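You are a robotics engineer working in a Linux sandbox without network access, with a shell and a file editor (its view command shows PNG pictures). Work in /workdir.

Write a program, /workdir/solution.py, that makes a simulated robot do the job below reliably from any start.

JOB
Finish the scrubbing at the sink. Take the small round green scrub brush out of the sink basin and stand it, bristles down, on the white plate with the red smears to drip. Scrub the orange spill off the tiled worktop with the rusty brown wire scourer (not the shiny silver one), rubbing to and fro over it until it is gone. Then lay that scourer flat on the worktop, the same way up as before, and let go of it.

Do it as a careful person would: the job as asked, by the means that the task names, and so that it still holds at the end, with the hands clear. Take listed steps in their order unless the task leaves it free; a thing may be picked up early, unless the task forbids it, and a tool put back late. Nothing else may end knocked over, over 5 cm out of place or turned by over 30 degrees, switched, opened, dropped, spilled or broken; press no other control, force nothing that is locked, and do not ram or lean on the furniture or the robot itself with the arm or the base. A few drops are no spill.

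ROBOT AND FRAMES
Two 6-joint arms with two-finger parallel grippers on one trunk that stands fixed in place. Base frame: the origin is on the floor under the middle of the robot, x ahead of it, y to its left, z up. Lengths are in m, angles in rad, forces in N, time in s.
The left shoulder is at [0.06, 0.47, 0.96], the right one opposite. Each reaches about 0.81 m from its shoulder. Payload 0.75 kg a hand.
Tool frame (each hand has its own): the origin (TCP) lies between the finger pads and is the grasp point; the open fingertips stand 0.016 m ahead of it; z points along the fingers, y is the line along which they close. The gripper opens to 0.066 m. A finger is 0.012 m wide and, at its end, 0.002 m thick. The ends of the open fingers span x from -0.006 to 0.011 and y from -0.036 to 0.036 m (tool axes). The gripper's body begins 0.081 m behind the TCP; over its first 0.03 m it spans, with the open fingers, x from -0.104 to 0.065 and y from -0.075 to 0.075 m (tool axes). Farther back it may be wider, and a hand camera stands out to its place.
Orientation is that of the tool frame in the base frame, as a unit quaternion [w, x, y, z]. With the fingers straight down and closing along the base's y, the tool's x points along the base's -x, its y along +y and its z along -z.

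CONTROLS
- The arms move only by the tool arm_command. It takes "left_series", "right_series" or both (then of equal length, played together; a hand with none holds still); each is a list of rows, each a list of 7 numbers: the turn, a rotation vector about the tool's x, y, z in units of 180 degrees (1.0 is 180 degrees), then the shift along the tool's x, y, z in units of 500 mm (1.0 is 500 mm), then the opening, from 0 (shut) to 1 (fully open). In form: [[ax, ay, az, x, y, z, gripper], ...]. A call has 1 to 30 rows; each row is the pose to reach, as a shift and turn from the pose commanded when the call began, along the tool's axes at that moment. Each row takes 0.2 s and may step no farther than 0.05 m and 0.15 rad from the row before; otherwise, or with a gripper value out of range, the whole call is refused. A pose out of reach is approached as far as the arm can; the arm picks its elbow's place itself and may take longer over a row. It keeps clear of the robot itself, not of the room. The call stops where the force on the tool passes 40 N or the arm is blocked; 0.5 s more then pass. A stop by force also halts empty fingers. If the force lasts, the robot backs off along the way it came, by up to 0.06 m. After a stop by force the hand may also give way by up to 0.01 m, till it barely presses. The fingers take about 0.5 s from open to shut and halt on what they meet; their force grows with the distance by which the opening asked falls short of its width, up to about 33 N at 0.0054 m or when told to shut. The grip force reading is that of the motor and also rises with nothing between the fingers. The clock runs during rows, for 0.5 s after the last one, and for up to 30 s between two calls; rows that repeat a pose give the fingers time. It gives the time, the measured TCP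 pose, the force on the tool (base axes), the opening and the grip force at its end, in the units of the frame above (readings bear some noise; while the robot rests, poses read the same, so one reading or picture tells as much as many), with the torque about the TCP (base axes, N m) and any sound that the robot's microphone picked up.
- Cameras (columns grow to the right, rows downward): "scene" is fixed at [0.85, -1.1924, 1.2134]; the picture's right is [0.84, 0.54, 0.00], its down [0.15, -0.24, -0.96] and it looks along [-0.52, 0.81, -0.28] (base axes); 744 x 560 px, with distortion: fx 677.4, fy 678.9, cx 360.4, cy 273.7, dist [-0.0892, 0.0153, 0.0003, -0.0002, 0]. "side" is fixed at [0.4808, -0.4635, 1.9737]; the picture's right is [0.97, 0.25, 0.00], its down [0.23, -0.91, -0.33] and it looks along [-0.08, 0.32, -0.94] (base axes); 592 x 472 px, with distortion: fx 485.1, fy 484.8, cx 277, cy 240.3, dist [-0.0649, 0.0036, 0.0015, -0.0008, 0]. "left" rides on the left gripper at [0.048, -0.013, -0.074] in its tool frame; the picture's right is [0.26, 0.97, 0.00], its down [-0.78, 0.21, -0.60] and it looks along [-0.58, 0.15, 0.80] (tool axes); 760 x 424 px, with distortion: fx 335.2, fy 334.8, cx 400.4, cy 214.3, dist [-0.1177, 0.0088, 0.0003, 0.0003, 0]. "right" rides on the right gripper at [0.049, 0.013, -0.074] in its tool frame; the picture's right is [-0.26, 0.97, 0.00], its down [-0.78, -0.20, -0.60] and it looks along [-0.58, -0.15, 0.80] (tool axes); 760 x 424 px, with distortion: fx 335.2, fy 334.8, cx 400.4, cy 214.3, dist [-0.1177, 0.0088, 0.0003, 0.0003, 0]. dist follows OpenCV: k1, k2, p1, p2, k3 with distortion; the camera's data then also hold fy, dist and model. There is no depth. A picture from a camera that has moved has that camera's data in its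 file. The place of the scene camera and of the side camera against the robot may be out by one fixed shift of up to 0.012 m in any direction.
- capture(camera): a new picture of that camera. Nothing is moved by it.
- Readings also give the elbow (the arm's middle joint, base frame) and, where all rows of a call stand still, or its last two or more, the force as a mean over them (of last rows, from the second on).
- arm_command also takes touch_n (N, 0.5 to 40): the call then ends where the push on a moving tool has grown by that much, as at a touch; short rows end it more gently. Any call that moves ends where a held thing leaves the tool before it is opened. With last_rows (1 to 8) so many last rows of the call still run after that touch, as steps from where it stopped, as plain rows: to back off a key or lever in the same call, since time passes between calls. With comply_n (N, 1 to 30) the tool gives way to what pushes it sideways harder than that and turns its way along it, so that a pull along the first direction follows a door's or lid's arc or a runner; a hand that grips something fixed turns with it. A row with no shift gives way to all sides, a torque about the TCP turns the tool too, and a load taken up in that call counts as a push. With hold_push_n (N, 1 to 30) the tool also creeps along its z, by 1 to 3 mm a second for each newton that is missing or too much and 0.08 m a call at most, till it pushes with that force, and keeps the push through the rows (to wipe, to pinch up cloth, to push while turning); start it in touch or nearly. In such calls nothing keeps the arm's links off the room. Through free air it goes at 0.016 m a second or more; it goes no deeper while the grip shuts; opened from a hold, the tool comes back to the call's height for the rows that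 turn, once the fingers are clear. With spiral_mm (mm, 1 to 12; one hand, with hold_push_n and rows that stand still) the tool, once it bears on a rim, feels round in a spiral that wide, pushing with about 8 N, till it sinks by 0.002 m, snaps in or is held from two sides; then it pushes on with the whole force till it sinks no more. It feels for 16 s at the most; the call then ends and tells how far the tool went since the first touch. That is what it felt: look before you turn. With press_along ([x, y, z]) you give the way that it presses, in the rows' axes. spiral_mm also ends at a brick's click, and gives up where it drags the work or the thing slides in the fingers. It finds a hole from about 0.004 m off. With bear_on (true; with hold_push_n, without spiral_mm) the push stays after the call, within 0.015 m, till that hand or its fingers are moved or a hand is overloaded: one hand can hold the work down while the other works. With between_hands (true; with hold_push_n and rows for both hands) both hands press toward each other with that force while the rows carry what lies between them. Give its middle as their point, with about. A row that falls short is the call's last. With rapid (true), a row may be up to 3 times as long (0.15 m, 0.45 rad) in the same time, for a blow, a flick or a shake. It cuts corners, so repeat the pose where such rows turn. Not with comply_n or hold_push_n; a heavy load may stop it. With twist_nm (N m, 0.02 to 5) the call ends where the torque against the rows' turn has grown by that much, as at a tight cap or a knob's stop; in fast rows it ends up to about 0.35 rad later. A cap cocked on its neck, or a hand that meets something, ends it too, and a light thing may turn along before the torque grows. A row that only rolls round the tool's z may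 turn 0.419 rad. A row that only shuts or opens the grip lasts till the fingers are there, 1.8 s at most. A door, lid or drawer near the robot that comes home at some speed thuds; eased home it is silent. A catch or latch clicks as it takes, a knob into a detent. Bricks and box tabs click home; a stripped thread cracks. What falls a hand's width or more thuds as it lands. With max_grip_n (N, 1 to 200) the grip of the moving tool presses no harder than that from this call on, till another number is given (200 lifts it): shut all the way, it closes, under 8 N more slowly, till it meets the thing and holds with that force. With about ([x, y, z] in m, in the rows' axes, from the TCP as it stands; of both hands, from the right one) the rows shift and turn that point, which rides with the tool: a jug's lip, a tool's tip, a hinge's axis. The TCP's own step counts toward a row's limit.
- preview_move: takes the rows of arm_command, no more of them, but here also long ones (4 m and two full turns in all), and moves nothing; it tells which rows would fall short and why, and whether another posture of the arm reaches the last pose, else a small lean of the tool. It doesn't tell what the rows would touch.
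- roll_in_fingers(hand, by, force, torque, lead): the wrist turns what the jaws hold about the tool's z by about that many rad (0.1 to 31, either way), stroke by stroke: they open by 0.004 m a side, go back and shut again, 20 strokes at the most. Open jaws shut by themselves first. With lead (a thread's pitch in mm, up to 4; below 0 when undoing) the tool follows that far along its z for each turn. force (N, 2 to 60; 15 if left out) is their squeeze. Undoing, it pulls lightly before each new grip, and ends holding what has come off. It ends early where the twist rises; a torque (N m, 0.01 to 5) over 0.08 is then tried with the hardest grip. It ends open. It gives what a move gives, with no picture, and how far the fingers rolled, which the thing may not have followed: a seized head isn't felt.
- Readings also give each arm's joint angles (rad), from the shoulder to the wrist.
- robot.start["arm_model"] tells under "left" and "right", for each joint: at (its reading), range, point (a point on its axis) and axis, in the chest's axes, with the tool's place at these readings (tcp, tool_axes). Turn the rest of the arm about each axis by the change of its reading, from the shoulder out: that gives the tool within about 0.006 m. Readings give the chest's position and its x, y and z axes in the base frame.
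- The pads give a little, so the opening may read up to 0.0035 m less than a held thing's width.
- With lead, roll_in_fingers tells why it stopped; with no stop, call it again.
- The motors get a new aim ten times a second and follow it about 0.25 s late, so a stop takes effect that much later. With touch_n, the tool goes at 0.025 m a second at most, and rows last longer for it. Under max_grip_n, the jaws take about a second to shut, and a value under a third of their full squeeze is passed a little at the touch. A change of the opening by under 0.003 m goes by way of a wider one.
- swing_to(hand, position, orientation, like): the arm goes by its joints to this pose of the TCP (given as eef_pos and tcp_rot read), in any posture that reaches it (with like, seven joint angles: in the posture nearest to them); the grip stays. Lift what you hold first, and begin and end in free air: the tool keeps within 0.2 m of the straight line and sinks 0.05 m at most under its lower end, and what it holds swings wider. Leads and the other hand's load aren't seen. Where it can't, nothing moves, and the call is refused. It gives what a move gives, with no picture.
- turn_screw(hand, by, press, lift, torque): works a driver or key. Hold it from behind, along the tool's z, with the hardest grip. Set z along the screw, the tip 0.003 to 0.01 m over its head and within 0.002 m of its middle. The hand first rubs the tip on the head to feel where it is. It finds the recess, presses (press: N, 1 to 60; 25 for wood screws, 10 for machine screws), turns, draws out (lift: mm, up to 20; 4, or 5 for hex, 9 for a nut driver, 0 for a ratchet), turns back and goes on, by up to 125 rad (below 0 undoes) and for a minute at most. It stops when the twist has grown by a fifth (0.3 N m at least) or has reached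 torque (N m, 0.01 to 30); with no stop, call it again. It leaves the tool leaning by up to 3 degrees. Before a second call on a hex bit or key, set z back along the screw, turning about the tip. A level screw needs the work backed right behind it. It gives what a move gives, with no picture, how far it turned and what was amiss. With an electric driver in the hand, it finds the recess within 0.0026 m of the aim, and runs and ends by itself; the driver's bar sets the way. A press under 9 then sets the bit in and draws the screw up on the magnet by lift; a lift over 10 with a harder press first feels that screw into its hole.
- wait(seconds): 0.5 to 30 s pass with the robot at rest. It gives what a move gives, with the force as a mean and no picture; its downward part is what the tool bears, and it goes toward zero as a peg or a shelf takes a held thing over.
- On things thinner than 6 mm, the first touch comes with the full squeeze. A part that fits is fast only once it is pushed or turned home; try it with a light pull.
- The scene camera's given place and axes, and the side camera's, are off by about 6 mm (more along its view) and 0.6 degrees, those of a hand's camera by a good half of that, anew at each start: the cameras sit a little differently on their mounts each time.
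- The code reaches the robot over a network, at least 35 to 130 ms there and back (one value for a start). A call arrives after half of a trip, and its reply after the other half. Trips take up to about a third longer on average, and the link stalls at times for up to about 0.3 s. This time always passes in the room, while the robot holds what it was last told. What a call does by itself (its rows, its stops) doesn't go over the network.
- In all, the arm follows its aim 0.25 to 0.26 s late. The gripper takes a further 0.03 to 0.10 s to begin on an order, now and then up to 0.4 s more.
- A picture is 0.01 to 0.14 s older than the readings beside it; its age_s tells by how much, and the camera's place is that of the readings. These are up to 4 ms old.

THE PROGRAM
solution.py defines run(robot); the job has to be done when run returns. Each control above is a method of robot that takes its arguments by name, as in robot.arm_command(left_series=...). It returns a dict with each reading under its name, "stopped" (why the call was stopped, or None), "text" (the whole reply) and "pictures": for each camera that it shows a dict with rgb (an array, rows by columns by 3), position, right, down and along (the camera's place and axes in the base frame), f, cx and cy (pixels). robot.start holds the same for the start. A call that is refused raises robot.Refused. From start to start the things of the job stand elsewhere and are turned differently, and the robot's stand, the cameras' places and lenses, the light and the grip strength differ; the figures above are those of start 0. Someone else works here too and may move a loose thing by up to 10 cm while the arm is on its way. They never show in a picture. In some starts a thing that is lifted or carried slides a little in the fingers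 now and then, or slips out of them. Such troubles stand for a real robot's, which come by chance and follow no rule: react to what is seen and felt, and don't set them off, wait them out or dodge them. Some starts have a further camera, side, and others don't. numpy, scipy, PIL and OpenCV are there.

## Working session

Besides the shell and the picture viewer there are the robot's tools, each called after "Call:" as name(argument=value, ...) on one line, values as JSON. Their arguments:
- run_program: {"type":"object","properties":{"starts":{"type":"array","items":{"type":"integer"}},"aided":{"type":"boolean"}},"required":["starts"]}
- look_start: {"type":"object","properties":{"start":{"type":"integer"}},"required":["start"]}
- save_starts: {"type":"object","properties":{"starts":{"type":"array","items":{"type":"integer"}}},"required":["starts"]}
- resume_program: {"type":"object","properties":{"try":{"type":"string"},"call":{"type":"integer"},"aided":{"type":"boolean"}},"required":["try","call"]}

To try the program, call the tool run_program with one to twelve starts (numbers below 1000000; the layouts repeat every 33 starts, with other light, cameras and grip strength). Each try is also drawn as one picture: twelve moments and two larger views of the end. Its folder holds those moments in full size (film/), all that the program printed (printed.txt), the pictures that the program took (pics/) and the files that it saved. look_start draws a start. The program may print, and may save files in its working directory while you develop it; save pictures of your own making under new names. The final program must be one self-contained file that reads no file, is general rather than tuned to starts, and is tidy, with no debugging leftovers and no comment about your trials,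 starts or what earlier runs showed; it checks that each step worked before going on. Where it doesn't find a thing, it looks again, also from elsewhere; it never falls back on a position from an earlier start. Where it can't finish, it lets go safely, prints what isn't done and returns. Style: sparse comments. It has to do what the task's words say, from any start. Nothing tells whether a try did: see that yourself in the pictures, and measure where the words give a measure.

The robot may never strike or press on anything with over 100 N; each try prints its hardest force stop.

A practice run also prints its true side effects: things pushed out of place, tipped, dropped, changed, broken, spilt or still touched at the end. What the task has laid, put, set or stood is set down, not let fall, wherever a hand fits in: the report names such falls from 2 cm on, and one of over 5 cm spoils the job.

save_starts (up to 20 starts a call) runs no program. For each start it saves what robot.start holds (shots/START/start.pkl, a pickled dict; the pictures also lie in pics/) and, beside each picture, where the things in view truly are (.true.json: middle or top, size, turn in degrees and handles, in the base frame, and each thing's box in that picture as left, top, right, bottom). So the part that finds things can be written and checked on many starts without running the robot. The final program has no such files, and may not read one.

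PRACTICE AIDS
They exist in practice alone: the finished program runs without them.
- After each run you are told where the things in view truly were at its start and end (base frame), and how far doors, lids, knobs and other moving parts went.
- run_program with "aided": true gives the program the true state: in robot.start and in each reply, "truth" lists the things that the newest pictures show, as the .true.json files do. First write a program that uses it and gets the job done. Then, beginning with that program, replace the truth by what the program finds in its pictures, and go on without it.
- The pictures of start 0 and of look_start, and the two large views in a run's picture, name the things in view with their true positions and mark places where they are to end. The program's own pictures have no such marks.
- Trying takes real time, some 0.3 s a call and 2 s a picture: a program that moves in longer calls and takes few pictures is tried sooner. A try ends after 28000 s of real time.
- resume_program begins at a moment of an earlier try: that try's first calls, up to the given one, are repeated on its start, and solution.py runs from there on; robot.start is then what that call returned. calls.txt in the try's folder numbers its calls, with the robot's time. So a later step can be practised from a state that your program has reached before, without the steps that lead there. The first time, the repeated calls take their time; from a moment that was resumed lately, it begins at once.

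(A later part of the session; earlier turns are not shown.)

```bash
cd /workdir; cat src/70_scrubjob.py src/90_run.py
```

```text
class ScrubJob:
    """The scourer is wider than the open jaws, so they slide on and off it sideways while the other hand stops it."""

    def __init__(self, kitchen):
        self.kitchen = kitchen
        self.arm, self.helper = kitchen.worker, kitchen.helper
        self.lag, self.lead = 0.004, 0.0
        self.meeting = self.mismatch = None
        self.plate_goal = kitchen.spill.first_plate
        # The height at which each TCP reads when its fingertips touch the worktop.
        self.levels = {self.arm: WORKTOP_Z + FINGERTIP, self.helper: WORKTOP_Z + FINGERTIP}

    def spot(self, place, reach):
        kitchen = self.kitchen
        view = kitchen.look_at(kitchen.nearer(place), at_height(place, SCOURER_Z), 0.32)
        view.hidden |= view.behind([at_height(kitchen.plate, WELL_Z)], [0.8 * PLATE_RADIUS])
        return find_scourer(view, place, reach, least=0.62)

    def seek(self, expected):
        around = [[-0.01, 0.35], [0.1, 0.35], [-0.04, 0.15], [-0.01, 0.5], [-0.06, 0.3], [0.06, 0.2], [0.25, 0.4]]
        for place in [*expected, *(self.kitchen.sink.corner + around)]:
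            scourer = self.spot(place, 0.22)
            if scourer is not None and apart(scourer, place) > 0.12:
                scourer = self.spot(scourer, 0.06)
            if scourer is not None:
                return scourer
        raise Failed('the rusty scourer was not found')

    def watch(self, arm, guess, reach):
        view = arm.look()
        view.position -= UP * (self.levels[arm] - FINGERTIP - WORKTOP_Z)
        scourer = find_scourer(view, guess, reach)
        if scourer is None:
            raise Failed('the scourer is no longer where it was')
        return scourer

    def land(self, arm, spot, axes):
        arm.settle(at_height(spot, WORKTOP_Z + 0.06), axes, 0.005)
        arm.shift(at_height(spot, self.levels[arm] + 0.01) - arm.position, step=0.015)
        if self.kitchen.sink.margin(spot) > 0.02:
            if not arm.touch_down(WORKTOP_Z + FINGERTIP):
                raise Failed('the fingers did not get down to the worktop')
            self.levels[arm] = arm.position[2]

    def course(self, start, end, plate_gap):
        """Places along the worktop that keep off the plate and the edge."""
        line = np.linspace(start[:2], end[:2], int(apart(start, end) / 0.027) + 2)
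        return self.kitchen.sink.inland(skirt(line, self.kitchen.plate, PLATE_RADIUS + plate_gap))

    def skim(self, arm, places, yaws, height, **options):
        """Along the worktop, with the fingertips that far above it."""
        spots = [at_height(place, self.levels[arm] - self.lag + height) for place in places]
        yaws = np.broadcast_to(yaws, len(spots))
        return arm.through([(spot, arm.upright(spot, yaw)) for spot, yaw in zip(spots, yaws)], **options)

    def back_off(self, arm, way):
        arm.through([(arm.aim + way + rise * UP, arm.aim_axes) for rise in (0.003, 0.07)], 0.015)

    def push_plate(self, goal):
        kitchen = self.kitchen
        arm, yaw, back = plan_push([self.arm], kitchen.plate, goal, PLATE_RADIUS, [], blind=True)
        behind = (PLATE_RADIUS + 0.002) * back - attitude(yaw) @ TIP
        spot = at_height(kitchen.plate + behind[:2], WORKTOP_Z + 0.07) + 0.025 * back
        arm.travel(spot, arm.upright(spot, yaw), kitchen.room, ROAM_Z)
        self.land(arm, spot, arm.upright(spot, yaw))
        self.skim(arm, np.array([kitchen.plate, goal]) + behind[:2], yaw, 0.004, step=0.006)
        self.back_off(arm, 0.025 * back)

    def review(self, scourer):
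        """Look at the spill with the worker out of the way."""
        kitchen = self.kitchen
        kitchen.park(self.arm)
        view = kitchen.overlook()
        if scourer is not None:
            view.hidden |= view.behind([scourer], [SCOURER_RADIUS + 0.015])
        kitchen.spill.review(view, kitchen.plate)

    def bare_spill(self, scourer):
        """Where the spill runs under the plate, ease that off it, no farther than needed from its first place."""
        kitchen, spill = self.kitchen, self.kitchen.spill
        places = spill.first_plate + np.arange(0, 0.14, 0.002)[:, None] * unit(spill.first_plate - spill.middle)
        for _ in range(10):
            if spill.gap(kitchen.plate) > PLATE_GAP / 2:
                return
            self.plate_goal = next((place for place in places if spill.gap(place) > PLATE_GAP), places[-1])
            self.push_plate(self.plate_goal)
            self.review(scourer)
        raise Failed('the plate could not be moved off the spill')

    def peek(self, arm, guess, yaw, reach):
        above = at_height(guess + 0.01 * level(yaw), WORKTOP_Z + 0.08)
        arm.travel(above, arm.upright(above, yaw), self.kitchen.room, CARRY_Z)
        return self.watch(arm, guess, reach)

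    def herd(self, arm, scourer, place, yaw, back):
        """Push the scourer to the place with narrowed fingers, so that opening them frees it."""
        self.kitchen.make_way(arm)
        seen = self.peek(arm, scourer, yaw, 0.04)
        if apart(seen, scourer) > 0.03:
            raise Failed('the scourer has been moved')
        spot = seen + 0.045 * back
        self.land(arm, spot, arm.upright(spot, yaw))
        self.skim(arm, [spot], yaw, GRIP_LEVEL)
        arm.jaws(HERDING)
        goal = place if apart(scourer, place) > 0.025 else seen - 0.005 * back
        self.skim(arm, self.course(seen, goal, 0.055) + HERDING_LEAD * back[:2], yaw, GRIP_LEVEL, step=0.015)
        arm.jaws(OPEN)

    def fetch(self, scourer):
        """Bring it, before the worker's open fingers, to where both hands reach it. Returns the place and the yaw."""
        kitchen, arm = self.kitchen, self.arm
        for _ in range(4):
            place, yaw = plan_meeting(arm, self.helper, kitchen.sink, kitchen.plate, scourer)
            in_line = unit(scourer - place) @ level(yaw) > 0.85
            within_reach = arm.reaches(scourer + 0.04 * level(yaw) + 0.04 * UP, attitude(yaw))
            if apart(scourer, place) < 0.025 or (in_line and within_reach):
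                self.herd(arm, scourer, place, yaw, level(yaw))
                return place, yaw
            pusher, yaw, back = plan_push((arm, self.helper), scourer, place, HERDING_LEAD, [kitchen.plate])
            self.herd(pusher, scourer, place, yaw, back)
            self.back_off(pusher, 0.01 * back)
            scourer = self.peek(pusher, place, yaw, 0.06)
        raise Failed('the scourer would not be pushed within reach')

    def ahead(self, yaw):
        """How far the scourer's middle lies before the worker's pads."""
        pads = self.arm.position + self.arm.axes @ PAD
        offset = (pads - self.watch(self.arm, pads, 0.06)) @ turn(UP * yaw)
        if abs(offset[1]) > 0.015:
            raise Failed('the scourer has got away sideways')
        return offset[0]

    def lower_tips(self, place, height):
        """Bring the helper's fingertips down on the place from above."""
        helper, axes = self.helper, self.helper.aim_axes
        position = at_height(place, WORKTOP_Z + height) - axes @ TIP
        helper.move(position + 0.025 * UP, then=PINNING)
        helper.settle(position + 0.02 * UP, axes, 0.005)
        for _ in range(3):
            if (drop := min(helper.position[2] - position[2], 0.032 + helper.aim[2] - helper.position[2])) > 0.002:
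                helper.shift(-drop * UP, step=0.01)

    def sight(self, guess):
        view = self.helper.look()
        view.slack = 0.05
        view.square_up()
        return sight_scourer(view, guess)

    def set_stop(self, yaw):
        """Hold the helper's fingertips just beyond the scourer, aimed by its own camera."""
        helper, axes, back = self.helper, attitude(yaw, STOP_TILT), level(yaw)
        guess = at_height(self.arm.position + self.arm.axes @ PAD - self.ahead(yaw) * back, SCOURER_Z)
        helper.travel(guess - (STOP_GAP + 0.03) * back + 0.035 * UP - axes @ TIP, axes, self.kitchen.room, ROAM_Z)
        scourer = self.sight(guess)
        if scourer is None:
            raise Failed('the helping hand does not see the scourer')
        self.mismatch = scourer - guess
        self.lower_tips(scourer - STOP_GAP * back, 0.016)

    def hover(self):
        """Bring the worker's fingertips to the height at which they grip."""
        for _ in range(6):
            rise = self.levels[self.arm] + GRIP_LEVEL - self.arm.position[2]
            if abs(rise) < 0.0018:
                return
            self.arm.shift(0.8 * rise * UP)

    def feed(self, yaw):
        """Push the scourer in between the worker's open fingers. Returns how far ahead its middle is then."""
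        helper, start, height = self.helper, self.helper.aim, self.helper.position[2]
        for _ in range(14):
            ahead = self.ahead(yaw)
            if ahead < -0.002 or apart(helper.aim, start) > 0.11:
                break
            step = np.clip(0.8 * ahead + 0.004, 0.003, 0.02)
            helper.shift(step * level(yaw) + np.clip(height - helper.position[2], -0.004, 0.004) * UP, step=0.005)
        if not -0.019 < ahead < 0.008:
            raise Failed('the scourer did not come between the fingers')
        return ahead

    def grip(self, scourer):
        """The jaws stop at a set width: shut farther, they would squeeze it out."""
        arm, helper = self.arm, self.helper
        place, yaw = self.fetch(scourer)
        arm.move(arm.aim, attitude(yaw, GRIP_TILT))
        self.hover()
        self.set_stop(yaw)
        self.meeting = place + 0.01 * level(yaw), yaw
        try:
            ahead = self.feed(yaw)
            self.mismatch = helper.position + helper.axes @ TIP + (DENTED_RADIUS + ahead) * level(yaw) - arm.position
            arm.jaws(HOLDING)
        finally:
            helper.shift(-0.025 * level(yaw), step=0.01)
            helper.shift(0.04 * UP - 0.03 * level(yaw), step=0.015, then=OPEN)
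        arm.move(arm.aim, attitude(yaw))
        self.check_hold()
        self.lead = 0.007 + ahead

    def check_hold(self):
        if self.arm.has_lost_hold:
            raise Failed('the scourer is not in the fingers')

    def is_between_fingers(self):
        arm = self.arm
        return find_scourer(arm.look(), arm.position, 0.025, arm.position[2]) is not None

    def take_to(self, place, yaw):
        arm = self.arm
        first_yaw = arm.bearing(arm.aim) + arm.swivel(arm.aim, arm.aim_axes)
        course = self.course(arm.aim, place, 0.025)
        self.skim(arm, course[1:], np.linspace(first_yaw, yaw, len(course))[1:], 0.004)

    def rub(self, gap):
        kitchen, arm, spill = self.kitchen, self.arm, self.kitchen.spill
        plates = [kitchen.plate, self.plate_goal]
        for lane in plan_lanes(arm, spill, kitchen.sink, plates, gap, self.lead):
            yaw = arm.bearing(lane[0])
            if apart(arm.aim, arm.shoulder) > apart(lane[0], arm.shoulder) - 0.005:
                self.take_to(lane[0] - 0.01 * heading(yaw), yaw)
            strokes = np.concatenate([lane[1:], lane[::-1]] * 2)
            for height in (0.0015, 0.003):
                self.take_to(lane[0], yaw)
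                self.check_hold()
                cut_short = self.skim(arm, strokes, arm.bearing(strokes.T), height)
                self.check_hold()
                if not cut_short:
                    self.lag += np.clip(arm.position[2] - self.levels[arm] - 0.003, -0.001, 0.004)
                    break

    def inspect(self, view):
        """How much of the spill the helper still sees, with the worker now on this side of it and now on that."""
        kitchen, spill = self.kitchen, self.kitchen.spill
        unseen = spill.dirty
        for _ in range(2):
            if unseen.any():
                aside = plan_aside(self.arm, view, spill.points[unseen], kitchen.sink, kitchen.plate)
                self.take_to(aside, self.arm.bearing(aside))
                self.check_hold()
                unseen = unseen & ~spill.review(kitchen.look_out()[0], kitchen.plate)
        return (spill.dirty & ~unseen).sum()

    def scrub(self):
        """Rub what is left, each time nearer the plate, unless this grip does little."""
        spill, (view, _) = self.kitchen.spill, self.kitchen.look_out()
        for gap in (0.041, 0.034, 0.028, 0.024):
            if (before := spill.dirty.sum()) == 0:
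                return
            self.rub(gap)
            if not 0 < self.inspect(view) < max(0.7 * before, 0.1 * spill.ever_dirty.sum()):
                return

    def lay(self):
        """Where it was gripped, the helper holds it down while the opened fingers draw off it."""
        arm, helper = self.arm, self.helper
        place, yaw = self.meeting
        self.take_to(place, yaw)
        arm.wedged = True
        arm.jaws(OPEN)
        aside, axes, low = attitude(yaw, ASIDE_TILT), attitude(yaw, STOP_TILT), arm.aim
        for height in (0.026, 0.022, 0.018):
            arm.move(low, aside)
            guess = at_height(arm.position + self.mismatch, SCOURER_Z)
            helper.travel(guess + 0.052 * UP - 0.043 * level(yaw) - axes @ TIP, axes, self.kitchen.room, ROAM_Z)
            scourer = self.sight(guess)
            helper.jaws(PINNING)
            self.lower_tips((guess if scourer is None else scourer) + 0.007 * level(yaw), height)
            arm.shift(-0.08 * aside[:, 2], step=0.012)
            arm.shift(-0.03 * aside[:, 2])
            helper.shift(0.05 * UP - 0.02 * level(yaw), step=0.012)
            helper.shift(0.03 * UP - 0.06 * level(yaw), then=OPEN)
            arm.wedged = self.is_between_fingers()
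            if not arm.wedged:
                return
        arm.move(low)
        raise Failed('the scourer sticks in the fingers')

    def let_go(self):
        """Returns where the fingers left the worktop."""
        arm = self.arm
        if arm.squeeze > LEAST_SQUEEZE or self.is_between_fingers():
            self.lay()
            return self.meeting[0]
        arm.jaws(OPEN)
        arm.shift(0.06 * UP, step=0.015)
        return arm.position

    def do(self):
        self.review(None)
        self.bare_spill(None)
        scourer = self.seek([])
        for _ in range(7):
            self.meeting = None
            try:
                self.grip(scourer)
                self.scrub()
            except Failed as trouble:
                print(f'Trying again: {trouble}.')
            scourer = self.seek([scourer if self.meeting is None else self.let_go()])
            self.review(scourer)
            if self.kitchen.spill.gone:
                return
            self.bare_spill(scourer)
        raise Failed('some of the spill is left')
def run(robot):
    kitchen = Kitchen(robot)
    undone = 'standing the brush on the plate, scrubbing the spill away'
    try:
        kitchen.survey()
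        BrushJob(kitchen).do([])
        undone = 'scrubbing the spill away and laying the scourer flat'
        ScrubJob(kitchen).do()
        undone = 'leaving the brush standing on the plate'
        BrushJob(kitchen).do([at_height(kitchen.plate, WELL_Z + BRUSH_GRIP_HEIGHT)])
    except Failed as trouble:
        print(f'Not done: {undone} ({trouble}).')
    for arm in sorted((kitchen.left, kitchen.right), key=lambda arm: -arm.position[2]):
        try:
            kitchen.park(arm)
        except Failed as trouble:
            print(f'Not done: drawing the {arm.side} hand back ({trouble}).')
```

```bash
cd /workdir; cat src/50_kitchen.py src/40_plan.py
```

```text
class Kitchen:
    """The two arms, and where they have found the sink, the plate and the spill."""

    def __init__(self, robot):
        self.robot = robot
        self.left, self.right = Arm(robot, 'left'), Arm(robot, 'right')
        self.left.other, self.right.other = self.right, self.left
        self.worker = self.helper = None
        self.sink = self.plate = self.spill = self.lookout = None
        # What to add to places seen from the helper's lookout to get them as the worker sees them.
        self.mismatch = np.zeros(3)

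    def room(self, points):
        if self.sink is None:
            return np.minimum(points[..., 2] - RIM_Z, np.maximum(0.58 - points[..., 0], 1.12 - points[..., 2]))
        return self.sink.distance(points)

    def fixed_views(self):
        for camera in ('side', 'scene'):
            if camera in self.robot.start['pictures']:
                yield View(self.robot.capture(camera=camera)['pictures'][camera])

    def nearer(self, place):
        return min((self.left, self.right), key=lambda arm: apart(arm.shoulder, place))

    def park(self, arm):
        if arm.wedged:
            raise Failed('the open fingers would carry the scourer off')
        place = at_height(arm.shoulder + [0.25, 0, 0], 1.08)
        if np.linalg.norm(arm.position - place) > 0.03:
            arm.travel(place, attitude(0), self.room, ROAM_Z)

    def make_way(self, arm):
        other = arm.other
        if other.outward * (other.shoulder[1] - other.position[1]) > 0.05:
            self.park(other)

    def look_at(self, arm, point, distance, lowest=ROAM_Z, tilt=STEEP_VIEW):
        pose = arm.viewpoint(point, distance, self.room, lowest, 0.47, tilt)
        self.make_way(arm)
        arm.travel(*pose, self.room, lowest)
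        return arm.look()

    def seek_white(self, arm, edge, guesses, distance, name):
        for guess in guesses:
            for _ in range(3):
                view = self.look_at(arm, at_height(guess, RIM_Z), distance)
                place, share = edge.locate(view, guess)
                if share > 0.45 and apart(place, guess) < 0.05:
                    return place, view
                if share < 0.2:
                    break
                guess = place
        raise Failed(f'the {name} was not found')

    def find_plate(self):
        guesses = self.plate + np.array([[0, 0], [-0.08, 0.05], [0, -0.08]])
        self.plate, view = self.seek_white(self.worker, plate_edge(self.sink), guesses, 0.24, 'plate')
        return view

    def look_out(self, rise=0.0):
        """The helper's picture from its lookout, and whether it told where the plate is now."""
        position, axes = self.lookout
        self.helper.travel(position - rise * axes[:, 2], axes, self.room, ROAM_Z)
        view = self.helper.look()
        view.position, view.pivot = view.position + self.mismatch, view.pivot + self.mismatch
        view.hidden |= self.worker.cover(view, self.worker.position, self.worker.axes)
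        plate, share = plate_edge(self.sink, 0.104).locate(view, self.plate)
        if found := share > 0.23 + apart(plate, self.plate):
            self.plate = plate
        return view, found

    def overlook(self):
        for rise in (0.0, 0.04):
            view, found = self.look_out(rise)
            if found:
                return view
        raise Failed('the plate is not in sight')

    def survey(self):
        self.park(self.left)
        ahead = np.array([[0.42, -0.1], [0.42, -0.3], [0.42, 0.1]])
        hints = (sink_edge().locate(view, ahead[0])[0] for view in self.fixed_views())
        corner, view = self.seek_white(self.right, sink_edge(), itertools.chain(hints, ahead), 0.3, 'sink')
        self.sink = Sink(corner)
        self.plate, _ = plate_edge(self.sink).locate(view, corner + [0.15, 0.2])
        self.worker = self.nearer(self.plate - [0, 0.02])
        self.helper = self.worker.other
        self.find_spill(Spill(view, self.plate).middle)

    def find_spill(self, guess):
        def room(points):
            return np.minimum(self.room(points), np.minimum(apart(points, guess), apart(points, plate)) - 0.12)

        for distance, beside in zip((0.38, 0.42, 0.46, 0.46), ([-0.15, 0], [0, 0.15], [0.15, 0], [0, 0])):
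            self.find_plate()
            self.park(self.worker)
            plate = self.plate
            between = at_height(0.65 * guess + 0.35 * plate, WORKTOP_Z)
            self.lookout = self.helper.viewpoint(between, distance, room, 1.09, 0.7, STEEP_VIEW)
            self.overlook()
            if apart(plate, self.plate) < 0.05:
                self.mismatch[:2] += plate - self.plate
                self.spill = Spill(self.overlook(), self.plate)
                if self.spill.found and self.spill.whole:
                    return
                guess = self.spill.middle if self.spill.found else plate + beside
        raise Failed('the spill was not found')

class Sink:
    """The sink with its tap and the worktop round it."""

    def __init__(self, corner):
        self.corner = np.array(corner[:2])
        self.spout = SPOUT + at_height(corner, 0)
        self.ledge = at_height(self.corner + LEDGE, RIM_Z)
        self.beside = at_height(self.corner + BESIDE_SINK, WORKTOP_Z)

    def inside(self, points):
        """How far inside the basin's walls."""
        taper = 0.015 * np.clip((RIM_Z - points[..., 2]) / (RIM_Z - BASIN_Z), 0, 1)
        return -box_distance(points, self.corner + BASIN_MIDDLE, BASIN_HALF, 0.06) - taper

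    def margin(self, places):
        """How far places on the worktop lie from its front edge and from a strip along the sink."""
        x, y = np.moveaxis(places[..., :2] - self.corner, -1, 0)
        step = np.hypot(np.maximum(x - FRONT_STEP[0], 0), np.maximum(y - FRONT_STEP[1], 0))
        return np.minimum(np.minimum(x - FRONT_EDGE, y - 0.025), step)

    def inland(self, places):
        """The places, moved in from the worktop's edge where needed."""
        trials = places[:, None] + np.arange(0, 0.1, 0.002)[:, None]
        return trials[np.arange(len(places)), np.argmax(self.margin(trials) > EDGE_MARGIN - 0.006, axis=1)]

    def distance(self, points):
        inside, above = self.inside(points), points[..., 2] - RIM_Z
        walls = np.hypot(np.maximum(inside, 0), np.maximum(above, 0)) + np.minimum(np.maximum(inside, above), 0)
        arch = np.clip(points, self.spout, self.spout + [0.22, 0, 0.2])
        stem = np.clip(points, self.spout + [0.21, -0.12, -0.25], self.spout + [0.22, 0, 0])
        tap = np.minimum(np.linalg.norm(points - arch, axis=-1), np.linalg.norm(points - stem, axis=-1)) - 0.03
        return np.minimum(np.minimum(walls, tap), points[..., 2] - BASIN_Z)


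def seat(axes, back=0.0):
    """From the TCP to the middle of the brush in the fingers; a leaning hand takes it less deep."""
    return 0.002 * axes[..., 0] + (back - 0.006 + 0.03 * np.abs(axes[..., 2, 1:2])) * axes[..., 2]


def rightings(brush, axes):
    """The tool's axes, turned so as to stand the brush up; one that is upside down is first laid on its side."""
    if brush.axis[2] < -0.7:
        return [turn(sign * 1.45 * axes[:, 1]) @ axes for sign in (1, -1)]
    if brush.upright:
        return [axes]
    hinge = unit(np.cross(brush.axis, UP))
    return [turn(hinge * (np.arccos(brush.axis[2]) - short)) @ axes for short in (0.1, 0.3, 0.5)]


def brush_grips(arm, sink, brush):
    """The costs and tool axes of the grips in which the camera sees the cap, best first."""
    swivel, tilt, lean = (np.radians(values.ravel()) for values in np.meshgrid(
        np.arange(-135, 136, 5), np.arange(-45, 56, 5), np.arange(-15, 16, 5)))
    axes = attitude(arm.bearing(brush.middle) + swivel, tilt, lean)
    stations = [brush.middle - seat(axes, back) for back in (0.0, 0.06)]
    gap = np.min([arm.clearance(station, axes, sink.distance) for station in stations], axis=0)
    reached = np.all([arm.reaches(station, axes) for station in stations], axis=0)
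    seen = unit(axes @ arm.eye - seat(axes, 0.06)) @ brush.axis > -0.6
    closing = axes[..., 1] @ (turn(UP * brush.yaw) if brush.upright else brush.axes)
    width = 2 * np.linalg.norm(unit(closing[:, :2]) * BRUSH_HALF, axis=1)
    cost = ((width - 2 * BRUSH_HALF[1]) / 0.001 + (np.hypot(lean, closing[:, 2]) / 0.18) ** 2 + (swivel / 1.6) ** 2
            + (np.maximum(0.035 - gap, 0) / 0.011) ** 2 + ((tilt - 0.3) / 0.55) ** 2)
    square = np.abs(closing[:, 2]) < (0.27 if brush.upright else 0.06)
    picks = np.flatnonzero(reached & seen & square & (gap > -0.002))
    return [(cost[pick], axes[pick]) for pick in picks[np.argsort(cost[picks])]]


def plan_brush_move(arm, sink, brush, goal):
    """The best (cost, tool axes at the brush, at the goal); on the bare worktop it may lie, its cap toward the arm."""
    grip, turns = goal + UP * BRUSH_GRIP_HEIGHT, turn(UP * np.radians(np.arange(0, 360, 5))[:, None])
    grips = brush_grips(arm, sink, brush)
    moves = ((cost, axes, end) for cost, axes in grips for end in rightings(brush, axes))
    lying = [(cost + 60, axes, None) for cost, axes in grips if goal[2] == WORKTOP_Z]
    for cost, axes, end in itertools.chain(moves, lying):
        ends = turns @ (axes if end is None else end)
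        usable = (arm.reaches(grip, ends) & arm.reaches(grip + 0.03 * UP, ends)
                  & (arm.clearance(grip, ends, sink.distance) > (0.02 if goal[2] < WORKTOP_Z else 0.0)))
        if usable.any():
            awkward = turns @ brush.axis @ level(arm.bearing(goal)) if end is None else np.abs(arm.swivel(grip, ends))
            return cost, axes, ends[usable][np.argmin(awkward[usable])]
    return np.inf, None, None


def plan_drag(arm, sink, brush):
    """The tool's axes and its offset from the brush's middle with the fingertips on its top, and the way to drag."""
    swivel, tilt, lean = (values.ravel() for values in np.meshgrid(
        np.arange(-1.6, 1.61, 0.2), np.arange(-0.4, 1.2, 0.01), [-0.3, 0, 0.3]))
    axes = attitude(arm.bearing(brush.middle) + swivel, tilt, lean)
    toward = arm.shoulder if brush.upright else sink.corner + BASIN_MIDDLE - [0.08, 0]
    way = unit(at_height(toward, brush.middle[2]) - brush.middle)
    offsets = (BRUSH_HEIGHT - BRUSH_GRIP_HEIGHT) * UP - axes @ TIP_CORNERS.mean(0)
    places = brush.middle + offsets + 0.008 * way
    usable = arm.reaches(places, axes) & (arm.clearance(places, axes, sink.distance) > 0)
    if brush.floor != BASIN_Z or not usable.any():
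        raise Failed('the brush is out of reach')
    best = np.argmin(np.where(usable, np.abs(swivel) + 3 * np.abs(lean) - 0.1 * tilt, np.inf))
    return axes[best], offsets[best], way


def plan_meeting(holder, helper, sink, plate, near):
    """A place for the scourer that both hands reach from opposite sides, and the heading from helper to holder."""
    places = grid(plate - [0.15, 0], 0.3, 0.01, SCOURER_Z).reshape(-1, 3)
    places = places[(sink.margin(places) > 0.05) & (apart(places, plate) > PLATE_RADIUS + 0.055), None]
    swivels = np.arange(-0.6, 0.61, 0.1)
    yaws = helper.bearing(places.T).T + swivels
    stop, aside, back = attitude(yaws, STOP_TILT), attitude(yaws, ASIDE_TILT), level(yaws)
    first, last = (places + along * back - stop @ TIP for along in (-STOP_GAP, 0.015))
    gripped = places + 0.045 * back
    reached = (holder.reaches(gripped + 0.04 * UP, attitude(yaws))
               & holder.reaches(places, attitude(yaws)) & holder.reaches(places - 0.06 * aside[..., 2], aside)
               & helper.reaches(first, stop) & helper.reaches(last, stop))
    stretch = np.linalg.norm(helper.posture(last, stop)[1] - helper.shoulder, axis=-1)
    margin = np.minimum(sink.margin(places), sink.margin(gripped))
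    gap = np.minimum(apart(gripped, plate), apart(places - 0.04 * back, plate)) - PLATE_RADIUS
    cost = (apart(places, near) / 0.05 + ((swivels + 0.15 * holder.outward) / 0.5) ** 2
            + (np.maximum(0.08 - margin, 0) / 0.01) ** 2 + (np.maximum(stretch - 0.55, 0) / 0.02) ** 2
            + (np.maximum(0.075 - gap, 0) / 0.01) ** 2)
    best = np.unravel_index(np.argmin(np.where(reached, cost, np.inf)), cost.shape)
    if not reached[best]:
        raise Failed('there is no place for the scourer that both hands reach')
    return places[best[0], 0], yaws[best]


def plan_push(arms, start, goal, standoff, keep_off, blind=False):
    """The arm, its yaw and the way back from the thing, to push it along with the open fingers."""
    course = np.arctan2(*(start - goal)[1::-1])
    options = []
    for arm, aside, flip in itertools.product(arms, np.arange(-0.7, 0.71, 0.1), (0, np.pi)):
        back, yaw = level(course + aside), course + aside + flip
        ends = [at_height(end, WORKTOP_Z + 0.04) + standoff * back for end in (start, goal)]
        attitudes = [arm.upright(end, yaw) for end in ends]
        if all(arm.reaches(end, axes) for end, axes in zip(ends, attitudes)):
            slope = max(np.hypot(*axes[:2, 2]) for axes in attitudes)
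            crowding = sum(max(PLATE_RADIUS + 0.06 - apart(end, place), 0) for end in ends for place in keep_off)
            awkward = abs(arm.swivel(ends[0], attitudes[0])) / 10 if blind else flip
            options.append(((aside / 0.5) ** 2 + awkward + (slope / 0.15) ** 2 + crowding / 0.005, arm, yaw, back))
    if not options:
        raise Failed('neither hand can get behind the thing')
    return min(options, key=lambda option: option[0])[1:]


def skirt(places, centre, radius):
    """The places, moved out of the circle where needed."""
    return centre + unit(places - centre) * np.maximum(apart(places, centre), radius)[..., None]


def plan_lanes(arm, spill, sink, plates, gap, lead):
    """The TCP's lanes, lead beyond the scourer's: level arcs round the shoulder, then along the plate and the edge."""
    def scourer(places):
        return places - lead * unit(places - arm.shoulder[:2])

    def allowed(places):
        gaps = np.min([apart(scourer(places), plate) for plate in plates], axis=0) - PLATE_RADIUS
        return (sink.margin(places) > EDGE_MARGIN) & (gaps > gap)

    radii, bearing = apart(spill.cells, arm.shoulder) + lead, arm.bearing(spill.middle)
    half = max(np.ptp(radii) / 2, 0.018)
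    radii = (radii.min() + radii.max()) / 2 + np.linspace(-half, half, int(half / 0.011) + 2)
    spokes = heading(bearing + np.linspace(0.4, -0.4, 200) * np.sign(bearing - arm.bearing(plates[0])))
    places, cells = spill.points[..., :2], KDTree(spill.cells)
    borders = cv2.findContours(allowed(places).astype(np.uint8), cv2.RETR_LIST, cv2.CHAIN_APPROX_NONE)[0]
    lines = [arm.shoulder[:2] + radius * spokes for radius in radii]
    for line in lines + [places[border[:, 0, 1], border[:, 0, 0]] for border in borders]:
        line = line[allowed(line) & (cells.query(scourer(line))[0] < 0.028)]
        for lane in np.split(line, 1 + np.flatnonzero(apart(line[1:], line[:-1]) > 0.01)):
            if len(lane) > 8:
                yield lane[np.linspace(0, len(lane) - 1, len(lane) // 12 + 2).astype(int)]


def plan_aside(arm, view, points, sink, plate):
    """A safe place on the worktop where the arm hides the fewest of the points from the other hand's view."""
    def cost(place):
        cover = arm.cover(view, place, attitude(arm.bearing(place)))
        return view.sample(morph(cover, cv2.MORPH_DILATE, 6), points[None]).mean() + 0.1 * apart(place, arm.position)

    places = grid(plate - [0.25, 0], 0.15, 0.015, SCOURER_Z).reshape(-1, 3)
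    return min(places[(sink.margin(places) > 0.038) & (apart(places, plate) > PLATE_RADIUS + 0.045)
                      & (apart(places, view.pivot) > 0.16) & arm.reaches(places, attitude(arm.bearing(places.T)))],
               key=cost, default=arm.position)
```

```bash
cd /workdir/dev; cat dbg.py; cat lo.sh lg.sh; ./lo.sh 080_start153 | head -80
```

```text
import time as _time, traceback as _tb
_LOG = []
def _log(*a):
    _LOG.append(' '.join(str(x) for x in a))
    with open('log.txt', 'a') as f: f.write(_LOG[-1] + '\n')
def _fmt(x):
    if isinstance(x, np.ndarray):
        if x.shape == (3, 3):
            y, l, t = np.degrees(Rotation.from_matrix(x @ FINGERS_DOWN).as_euler('ZXY')); return f'<y{y:.0f} t{-t:.0f} l{l:.0f}>'
        return str(np.round(x, 4).tolist()) if x.size < 8 else f'arr{x.shape}'
    if isinstance(x, (float, np.floating)): return f'{x:.4g}'
    if isinstance(x, (tuple, list)): return '(' + ', '.join(_fmt(i) for i in x[:5]) + ')'
    if isinstance(x, Arm): return x.side
    if type(x).__name__ in ('Brush', 'Scourer'): return type(x).__name__ + '{' + ' '.join(k + '=' + _fmt(v) for k, v in vars(x).items() if k not in ('foot',)) + '}'
    if x is None or isinstance(x, (int, str, bool, np.bool_)): return str(x)
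    return type(x).__name__
def _trace(owner, name, enter=False):
    f = owner[name] if isinstance(owner, dict) else getattr(owner, name)
    def g(*a, **k):
        if enter: _log('>>', name, *[_fmt(x) for x in a[1:]])
        try: r = f(*a, **k)
        except Failed as e:
            _log('!!', name, e); raise
        if r is not None or not enter: _log('   ==', name, _fmt(r))
        return r
    if isinstance(owner, dict): owner[name] = g
    else: setattr(owner, name, g)
class _Proxy:
    def __init__(s, r):
        s.r = r; s.start = dict(r.start); s.Refused = r.Refused; s.n = 0
        if s.start['time'] > 0:
            s.start.setdefault('arm_model', {'left': {'point': [[0.06, 0.47, -0.048], [0.06, 0.47, 0.0]]}, 'right': {'point': [[0.06, -0.47, -0.0481], [0.06, -0.47, 0.0]]}})
            s.start['pictures'] = {c: r.capture(camera=c)['pictures'][c] for c in ('left', 'right', 'scene')}
    def __getattr__(s, name):
        def call(**k):
            s.n += 1
            if s.n > 900: raise RuntimeError('too many calls')
            try: r = getattr(s.r, name)(**k)
            except s.Refused as e:
                _log('!! refused', name, e); raise
            if name == 'swing_to': _log(f'#{s.n} swing', k['position'], r[k['hand'] + '_eef_pos'], r['stopped'])
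            if 'out of reach' in r.get('text', ''): _log('   --', [l[50:200] for l in r['text'].split('\n') if 'out of reach' in l])
            if name == 'capture':
                _log(f'#{s.n} pic', k['camera'], *[(t['name'][:10], t['centre'], t.get('yaw'), t.get('tilt')) for t in r.get('truth') or [] if 'palm' in t['name'] or 'rusty' in t['name']])
            return r
        return call
_play = Arm.play
def _lplay(a, poses, then=None):
    o = {} if then is None else {'then': then}
    why = _play(a, poses, then); r = a.reading; h = a.side
    _log(f'#{a.robot.n} {h[0]} n{len(poses)} t{r["time"]}', r[h + '_eef_pos'], _fmt(a.axes), 'lag', ((a.position - poses[-1][0]) * 1000).round(1).tolist(), 'F', r[h + '_force'], 'w', r[h + '_grip_width'], r[h + '_finger_force'], o or '', (why or '')[:200])
    return why
Arm.play = _lplay
_rv = Spill.review
def _review(s, *a):
    r = _rv(s, *a); _log('   == residue', s.dirty.sum(), 'hidden', (s.dirty & ~r).sum(), _fmt(s.cells.mean(0) - s.middle) if s.dirty.any() else ''); return r
Spill.review = _review
for _n in ('find_brush', 'plan_brush_move', 'find_scourer', 'plan_meeting', 'plan_push', 'sight_scourer', 'plan_aside'):
    if _n in globals(): _trace(globals(), _n)
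_trace(WhiteEdge, 'locate')
_si = Spill.__init__
def _sp(s, *a):
    _si(s, *a); _log('   == spill', _fmt(s.middle), 'contrast %.2f' % s.contrast, len(s.cells), s.whole)
Spill.__init__ = _sp
for _c in [c for c in list(globals().values()) if isinstance(c, type) and c.__name__ in ('Job', 'Kitchen', 'BrushJob', 'ScrubJob')]:
    for _n, _f in list(vars(_c).items()):
        if callable(_f) and not _n.startswith('_') and _n not in ('room', 'other', 'fixed_views', 'nearer', 'distance', 'hints', 'check_hold', 'make_way', 'watch', 'skim', 'take_to', 'back_off', 'hover', 'look_out', 'course', 'peek', 'rise', 'floor_under', 'glimpses'): _trace(_c, _n, True)
_run = run
def run(robot):
    t0 = _time.time()
    try: _run(_Proxy(robot))
    except Exception:
        _log(_tb.format_exc()); print(_tb.format_exc()[-500:] if "Failed" not in _tb.format_exc()[-150:] else "")
    print('real %.0f s;' % (_time.time() - t0), 'failures:', sorted({l.split(' ', 2)[2] for l in _LOG if l.startswith('!!')}))
#!/bin/bash
# outline of a log
for r in "$@"; do echo "== $r"; grep -h "== residue\|== spill\|== plan_aside\|^!! [a-z_]* \|^>> \(pick\|put\|push_plate\|grip\|rub\|lay\|set_stop\)\b\|force on\|blocked\|left the tool" /workdir/runs/$r/log.txt | sed 's/^>> \(rub\|push_plate\) /\1/; s/^>> \([a-z_]*\).*/\1/; s/ *== //; s/plan_aside/A/; s/, 0.9205//; s/residue /R/; s/ hidden /h/; s/\(\.[0-9][0-9][0-9]\)[0-9]/\1/g; s/\b0\././g; s/, / /g; s/^!! [a-z_]*/!!/; s/^\(#[0-9]* .\).*\(force on\|blocked\|left the tool\).*/\1 STOP(\2)/' | uniq | tr '\n' ';' | sed 's/;/; /g'; echo; done
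#!/bin/bash
# lg.sh RUN from-regex to-regex [nth]
awk -v A="$2" -v B="$3" -v N=${4:-1} 'f && $0~B{exit} $0~A{k++; if(k==N)f=1} f' /workdir/runs/$1/log.txt | grep -v "locate\|== inspect\|>> inspect\|>> ahead\|== look_at\|== advance" | sed "s/('palm scrub[^)]*) //; s/ t[0-9.]* \[/ [/; s/<y\([-0-9]*\) t\([-0-9]*\) l[-0-9]*>/y\1 t\2/; s/F \[[^,]*, [^,]*, \([^]]*\)\]/Fz \1/; s/\b0\././g; s/, / /g; s/ None None//; s/('worn rusty' /S/; s/ *== find_scourer /f/; s/ *== ahead /A/; s/ w .066[0-9]* [.0-9]*//; s/ w .0659 [.0-9]*//; s/ .9205//" | cut -c1-120 | awk '/^#[0-9]* pic/{sub(/^#[0-9]* pic /,""); printf " | %s", $0; next} /^[fA][-.0-9\[N]/{printf " %s", $0; next} {printf "\n%s", $0}' | sed 's/  */ /g'; echo
== 080_start153
spill [.410 -.101] contrast .38 2052 False; spill [.395 -.077] contrast .38 3031 True; pick; put; R3231h2 [-.000 .001]; push_plate[.580 -.073]; R3301h0 [.001 .001]; grip; set_stop; #112 r STOP(left the tool); #113 r STOP(left the tool); #114 r STOP(left the tool); #115 r STOP(left the tool); #116 r STOP(left the tool); #117 r STOP(left the tool); #118 r STOP(left the tool); #119 r STOP(left the tool); #120 r STOP(left the tool); #121 r STOP(left the tool); #122 r STOP(left the tool); #123 r STOP(left the tool); #124 r STOP(left the tool); #125 r STOP(left the tool); #126 r STOP(left the tool); #127 r STOP(left the tool); #128 r STOP(left the tool); #129 r STOP(left the tool); #130 r STOP(left the tool); rub0.041; #139 r STOP(left the tool); #140 r STOP(left the tool); !! the scourer is not in the fingers; lay; R3112h592 [.002 .001]; grip; set_stop; #196 r STOP(left the tool); #197 r STOP(left the tool); #198 r STOP(left the tool); #199 r STOP(left the tool); #200 r STOP(left the tool); #201 r STOP(left the tool); #202 r STOP(left the tool); #203 r STOP(left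 the tool); #204 r STOP(left the tool); #205 r STOP(left the tool); #206 r STOP(left the tool); #207 r STOP(left the tool); #208 r STOP(left the tool); #209 r STOP(left the tool); #210 r STOP(left the tool); #211 r STOP(left the tool); #212 r STOP(left the tool); #213 r STOP(left the tool); #214 r STOP(left the tool); #215 r STOP(left the tool); #216 l STOP(left the tool); #217 l STOP(left the tool); #218 l STOP(left the tool); #219 l STOP(left the tool); #220 l STOP(left the tool); #221 l STOP(left the tool); #222 l STOP(left the tool); #223 l STOP(left the tool); #224 l STOP(left the tool); #227 r STOP(left the tool); #228 r STOP(left the tool); !! the scourer is not in the fingers; lay; R3052h641 [.002 .002]; grip; set_stop; #286 r STOP(left the tool); #287 r STOP(left the tool); #288 r STOP(left the tool); #289 r STOP(left the tool); #290 r STOP(left the tool); #294 r STOP(left the tool); #295 r STOP(left the tool); #296 r STOP(left the tool); #297 r STOP(left the tool); #298 r STOP(left the tool); #299 r STOP(left the tool); #300 r STOP(left the tool); #301 r STOP(left the tool); #302 r STOP(left the tool); rub0.041; #333 r STOP(left the tool); !! the scourer is not in the fingers; !! the rusty scourer was not found; 
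```

```bash
cd /workdir/dev; ./lg.sh 080_start153 ">> grip" ">> lay" 1; cat ../runs/080_start153/printed.txt | tail -20; ls ../runs/080_start153
```

```text
>> grip [.2969 .0309]
>> fetch [.2969 .0309]
 == plan_meeting ([.3303 .0256] -.8245)
 == plan_push (right 2.982 [-.9872 .1593 .0])
>> herd right [.2969 .0309] [.3303 .0256 .9205] 2.982 [-.9872 .1593 .0]
>> park left
#68 l n13 [.3084 .4694 1.0822] y-0 t1 lag [-1.6 -.7 2.2] Fz 6.7 
#69 r n29 [.288 .0319 .9866] y170 t-1 lag [.9 -.6 3.6] Fz .7 | right S[.29 .026 .92] 86.0 0) f[.2905 .0313]
>> land right [.2461 .0385] y171 t-0
#71 r n4 [.2486 .0394 .958] y171 t-0 lag [3.4 .3 -1.4] Fz -2.5 
#72 r n1 [.2462 .0384 .9602] y171 t0 lag [3.5 .2 -4.2] Fz 5.0 
#73 r n3 [.2447 .0399 .9363] y171 t0 lag [2.1 1.6 3.3] Fz 4.7 
#74 r n1 [.2475 .041 .9266] y171 t-1 lag [1.4 2.5 6.3] Fz 6.6 
#75 r n1 [.2476 .0409 .9226] y171 t-1 lag [1.5 2.4 2.3] Fz 6.4 w .0499 .0 {'then': .75} 
#76 r n5 [.2922 .0321 .9222] y171 t-1 lag [-2.6 .8 1.9] Fz -5.3 w .0493 .3 
#77 r n1 [.2938 .0314 .9223] y171 t-0 lag [-1.0 .1 2.0] Fz .2 {'then': 1.0} 
#78 r n6 [.2858 .0326 .9922] y171 t-0 lag [.9 -.3 1.9] Fz -10.2 
#79 r n4 [.3188 .0266 .984] y171 t-2 lag [-1.6 -.6 1.0] Fz -8.7 | right S[.323 .022 .92]) f[.3245 .028]
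 == plan_meeting ([.3303 .0256] -.8245)
>> herd right [.3245 .028] [.3303 .0256 .9205] -.8245 [.6789 -.7342 .0]
#81 r n30 [.3131 -.004 .9818] y-4 t0 lag [-.5 2.3 -3.2] Fz 5.3 
#82 r n9 [.3299 .02 .9849] y-47 t-1 lag [-1.4 -.6 1.9] Fz -9.2 | right S[.323 .022 .92]) f[.3268 .0241]
>> land right [.3574 -.009] y-47 t-0
#84 r n4 [.3587 -.0065 .9661] y-47 t-0 lag [-.1 1.8 5.0] Fz 4.5 
#85 r n3 [.3575 -.0095 .9236] y-47 t0 lag [.1 1.3 -.2] Fz 2.2 
#86 r n1 [.3577 -.0088 .9206] y-47 t0 lag [.3 2.0 .8] Fz 3.0 
#87 r n1 [.3577 -.0093 .919] y-47 t-0 lag [.3 1.5 3.2] Fz 7.3 
#88 r n1 [.3577 -.0093 .9192] y-47 t-0 lag [.3 1.5 7.4] Fz -3.1 
#89 r n1 [.3581 -.0097 .9235] y-47 t0 lag [.7 -.7 2.8] Fz -5.0 
#90 r n1 [.3586 -.0098 .9254] y-47 t0 lag [1.2 -.8 4.7] Fz -5.6 w .0499 .0 {'then': .75} 
#91 r n2 [.3497 -.0007 .9233] y-47 t0 lag [1.9 -2.0 2.6] Fz -.1 w .0499 .0 
#92 r n1 [.3492 -.0011 .9232] y-47 t0 lag [1.4 -2.4 2.5] Fz -4.2 {'then': 1.0} 
 == fetch ([.3303 .0256] -.8245)
#93 r n3 [.3475 .0014 .9177] y-47 t-16 lag [-.3 .1 -3.0] Fz 1.5 
#94 r n1 [.3466 .0004 .9183] y-47 t-17 lag [-1.2 -.9 -8.0] Fz -8.9 
#95 r n1 [.3465 .0003 .9234] y-47 t-17 lag [-1.3 -1.0 -8.0] Fz -8.3 
>> set_stop -.8245 | right S[.321 .023 .92]) f[.321 .0236] A.03156
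#97 l n15 [.257 .0984 .9732] y-47 t55 lag [-1.2 2.6 5.1] Fz 1.5 
>> sight [.3231 .0256] | left S[.321 .023 .92])
 == sight_scourer [.33 .0329]
 == sight [.33 .0329]
>> lower_tips [.2926 .0733] .016
#99 l n2 [.2836 .0837 .9605] y-47 t55 lag [-1.8 2.6 3.9] Fz 2.0 w .0214 .0 {'then': .33} 
#100 l n1 [.2844 .0809 .952] y-47 t54 lag [-2.7 2.3 4.4] Fz 2.2 w .0214 .0 
#101 l n3 [.2867 .0762 .9375] y-47 t55 lag [-.4 -2.4 10.3] Fz 5.3 w .0214 .0 
#102 l n1 [.2867 .0758 .9316] y-47 t55 lag [-.4 -2.8 10.4] Fz 4.7 w .0214 .1 
>> feed -.8245 | right S[.321 .023 .92]) f[.3208 .0235] A.03177
#104 l n4 [.2991 .0661 .9263] y-47 t54 lag [-1.6 2.2 5.1] Fz 1.8 w .0214 .0 | right S[.321 .023 .92]) f[.3207 .0234] A.0319
#106 l n5 [.3126 .0518 .9297] y-47 t54 lag [-1.7 2.6 4.5] Fz 2.5 w .0214 .3 | right S[.329 .013 .921]) f[.329 .0142] A.01996
#108 l n5 [.3274 .039 .9307] y-47 t54 lag [-.4 4.4 3.6] Fz 2.9 w .0218 .0 | right S[.338 .001 .922]) f[.3403 .0013] A.005347
#110 l n2 [.3343 .0345 .9309] y-46 t54 lag [.8 6.0 2.9] Fz 3.5 w .0214 .1 | right S[.343 -.004 .923]) f[.3453 -.0053] A-.002643
 == feed -.002643
#112 r n1 [.3517 -.0035 .9306] y-47 t-16 lag [3.9 -4.8 -.8] Fz .0 w .0486 5.1 {'then': .52} stopped in row 1 (right hand
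#113 r n1 [.3534 -.0051 .9304] y-47 t-16 lag [5.6 -6.4 -1.0] Fz .7 w .0502 4.1 {'then': .52} stopped in row 1 (right han
#114 r n1 [.3543 -.0055 .9305] y-47 t-16 lag [6.5 -6.8 -.9] Fz 4.1 w .0496 4.7 {'then': .52} stopped in row 1 (right han
#115 r n1 [.3548 -.0064 .9309] y-47 t-16 lag [7.0 -7.7 -.5] Fz .0 w .0496 4.3 {'then': .52} stopped in row 1 (right hand
#116 r n1 [.3556 -.0064 .9307] y-48 t-16 lag [7.8 -7.7 -.7] Fz .7 w .049 4.7 {'then': .52} stopped in row 1 (right hand)
#117 r n1 [.3551 -.0069 .9307] y-47 t-16 lag [7.3 -8.2 -.7] Fz .2 w .0499 4.5 {'then': .52} stopped in row 1 (right hand
#118 r n1 [.3553 -.0067 .9306] y-47 t-16 lag [7.5 -8.0 -.8] Fz .2 w .0496 4.4 {'then': .52} stopped in row 1 (right hand
#119 r n1 [.3549 -.0057 .9317] y-48 t-17 lag [7.1 -7.0 .3] Fz .2 w .0371 7.8 {'then': .52} stopped in row 1 (right hand)
#120 r n1 [.3555 -.006 .9317] y-48 t-17 lag [7.7 -7.3 .3] Fz -.3 w .0394 7.7 {'then': .52} stopped in row 1 (right hand)
#121 r n1 [.3552 -.006 .932] y-48 t-17 lag [7.4 -7.3 .6] Fz .4 w .039 9.5 {'then': .52} stopped in row 1 (right hand): t
#122 r n1 [.3558 -.006 .9317] y-48 t-17 lag [8.0 -7.3 .3] Fz -.1 w .049 4.6 {'then': .52} stopped in row 1 (right hand):
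#123 r n1 [.3562 -.0061 .931] y-48 t-17 lag [8.4 -7.4 -.4] Fz .1 w .0486 4.7 {'then': .52} stopped in row 1 (right hand)
#124 r n1 [.3558 -.0066 .9319] y-48 t-17 lag [8.0 -7.9 .5] Fz 1.5 w .0486 5.0 {'then': .52} stopped in row 1 (right hand
#125 r n1 [.3553 -.0042 .9319] y-48 t-17 lag [7.5 -5.5 .5] Fz .0 w .048 1.5 {'then': .52} stopped in row 1 (right hand):
#126 r n1 [.3559 -.005 .9318] y-48 t-17 lag [8.1 -6.3 .4] Fz -.4 w .0486 5.1 {'then': .52} stopped in row 1 (right hand)
#127 r n1 [.3562 -.0052 .9318] y-48 t-17 lag [8.4 -6.5 .4] Fz .7 w .039 8.7 {'then': .52} stopped in row 1 (right hand):
#128 r n1 [.3553 -.0048 .9322] y-48 t-17 lag [7.5 -6.1 .8] Fz .4 w .0486 4.6 {'then': .52} stopped in row 1 (right hand)
#129 r n1 [.356 -.0053 .9328] y-48 t-17 lag [8.2 -6.6 1.4] Fz -2.3 w .0493 4.8 {'then': .52} stopped in row 1 (right han
#130 r n1 [.3565 -.0058 .9329] y-48 t-17 lag [8.7 -7.1 1.5] Fz -1.7 w .0486 4.1 {'then': .52} stopped in row 1 (right ha
#131 r n1 [.3533 -.003 .933] y-48 t-17 lag [5.5 -4.3 1.6] Fz 2.5 w .0368 8.4 {'then': .52} 
#132 l n3 [.327 .0586 .9315] y-46 t54 lag [1.1 -1.3 4.3] Fz -5.5 w .0214 .1 
#133 l n4 [.3059 .0821 .9728] y-46 t54 lag [.3 .2 5.6] Fz -3.3 w .0656 .0 {'then': 1.0} 
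#134 r n3 [.3484 .0016 .9396] y-47 t-1 lag [.6 .3 8.2] Fz -.8 w .0323 9.4 
>> scrub
#135 l n11 [.359 .153 1.1037] y-80 t12 lag [-2.4 1.3 1.9] Fz -10.7 w .0656 .1 | left S[.344 .0 .921])
>> rub .041
#137 r n20 [.3015 -.0866 .9313] y57 t2 lag [-1.2 6.4 12.1] Fz 5.5 w .0342 10.9 
#138 r n1 [.3052 -.0819 .9308] y57 t2 lag [-2.9 2.7 11.6] Fz 4.6 w .0291 13.6 
#139 r n8 [.3175 -.089 .9307] y55 t2 lag [9.4 -4.4 14.0] Fz .4 w .0374 9.2 stopped in row 3 (right hand): the held thin
#140 r n6 [.3182 -.089 .9313] y55 t2 lag [10.1 -4.4 14.6] Fz 4.3 w .0502 4.2 stopped in row 2 (right hand): the held th
!! rub the scourer is not in the fingers
!! scrub the scourer is not in the fingers
>> let_go
>> is_between_fingers | right S[.314 -.093 .919]) f[.3177 -.0911 .9313]
 == is_between_fingers True
Trying again: the scourer is not in the fingers.
Trying again: the scourer is not in the fingers.
Trying again: the scourer is not in the fingers.
Not done: scrubbing the spill away and laying the scourer flat (the rusty scourer was not found).
real 1524 s; failures: ['the rusty scourer was not found', 'the scourer is not in the fingers']
calls.txt
film
film.png
log.txt
pics
printed.txt
solution.py
```

```bash
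cd /workdir/dev; grep -n "^#112\|^#119\|^#131\|^#139\|^#140" ../runs/080_start153/log.txt; sed -n 110,116p ../runs/080_start153/calls.txt | cut -c1-400; for s in 152 156 160; do ./lo.sh 080_start$s; done
```

```text
255:#112 r n1 t163.7 [0.3517, -0.0035, 0.9306] <y-47 t-16 l-0> lag [3.9, -4.8, -0.8] F [-1.7, -4.6, 0.0] w 0.0486 5.1 {'then': 0.52} stopped in row 1 (right hand): the held thing left the tool; the commanded pose is now the measured one
262:#119 r n1 t170.8 [0.3549, -0.0057, 0.9317] <y-48 t-17 l-0> lag [7.1, -7.0, 0.3] F [-3.9, -5.5, 0.2] w 0.0371 7.8 {'then': 0.52} stopped in row 1 (right hand): the held thing left the tool; the commanded pose is now the measured one
274:#131 r n1 t183.2 [0.3533, -0.003, 0.933] <y-48 t-17 l-0> lag [5.5, -4.3, 1.6] F [4.9, 0.9, 2.5] w 0.0368 8.4 {'then': 0.52} 
285:#139 r n8 t200.6 [0.3175, -0.089, 0.9307] <y55 t2 l0> lag [9.4, -4.4, 14.0] F [1.2, -3.5, 0.4] w 0.0374 9.2  stopped in row 3 (right hand): the held thing left the tool; the commanded pose is now the measured one
286:#140 r n6 t201.5 [0.3182, -0.089, 0.9313] <y55 t2 l0> lag [10.1, -4.4, 14.6] F [3.0, 5.6, 4.3] w 0.0502 4.2  stopped in row 2 (right hand): the held thing left the tool; the commanded pose is now the measured one
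110 162.2 s arm_command
111 162.4 s capture
112 163.7 s arm_command
113 164.6 s arm_command
114 165.6 s arm_command
115 166.7 s arm_command
116 167.6 s arm_command
== 080_start152
spill [.399 .109] contrast .38 2513 False; spill [.390 .117] contrast .36 3147 True; pick; put; pick; put; pick; put; R3462h0 [.002 .001]; push_plate[.576 .126]; R3497h0 [.002 .001]; grip; set_stop; rub0.041; !! the scourer is not in the fingers; lay; R2499h257 [.010 -.004]; grip; set_stop; rub0.041; A [.476 .246]; R0h0 ; lay; R0h0 ; 
== 080_start156
spill [.400 .104] contrast .38 2397 False; spill [.396 .123] contrast .36 3118 True; pick; !! the brush is out of reach; put; pick; #38 r STOP(left the tool); !! the right hand lost what it held; put; pick; put; pick; put; R3406h6 [-.000 .001]; push_plate[.58 .133]; R3440h0 [-.000 -.000]; grip; set_stop; rub0.041; #158 l STOP(left the tool); #159 l STOP(left the tool); #160 l STOP(left the tool); !! the scourer is not in the fingers; lay; #162 l STOP(left the tool); R3304h1769 [.003 -.001]; grip; set_stop; rub0.041; A [.478 .255]; R0h0 ; lay; R0h0 ; 
== 080_start160
spill [.408 -.111] contrast .38 1073 False; spill [.387 -.069] contrast .37 3010 True; pick; put; R3268h1 [.002 .000]; push_plate[.571 -.063]; R3304h0 [.001 -.000]; grip; set_stop; rub0.041; #138 r STOP(left the tool); !! the scourer is not in the fingers; lay; #140 r STOP(left the tool); #141 r STOP(left the tool); #142 r STOP(left the tool); #143 r STOP(left the tool); #144 r STOP(left the tool); #145 r STOP(left the tool); R3005h2581 [.004 .001]; grip; set_stop; rub0.041; A [.456 -.145]; R510h510 [.032 -.042]; A [.381 -.144]; R181h181 [.018 -.058]; lay; R4h4 [.014 -.039]; 
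```

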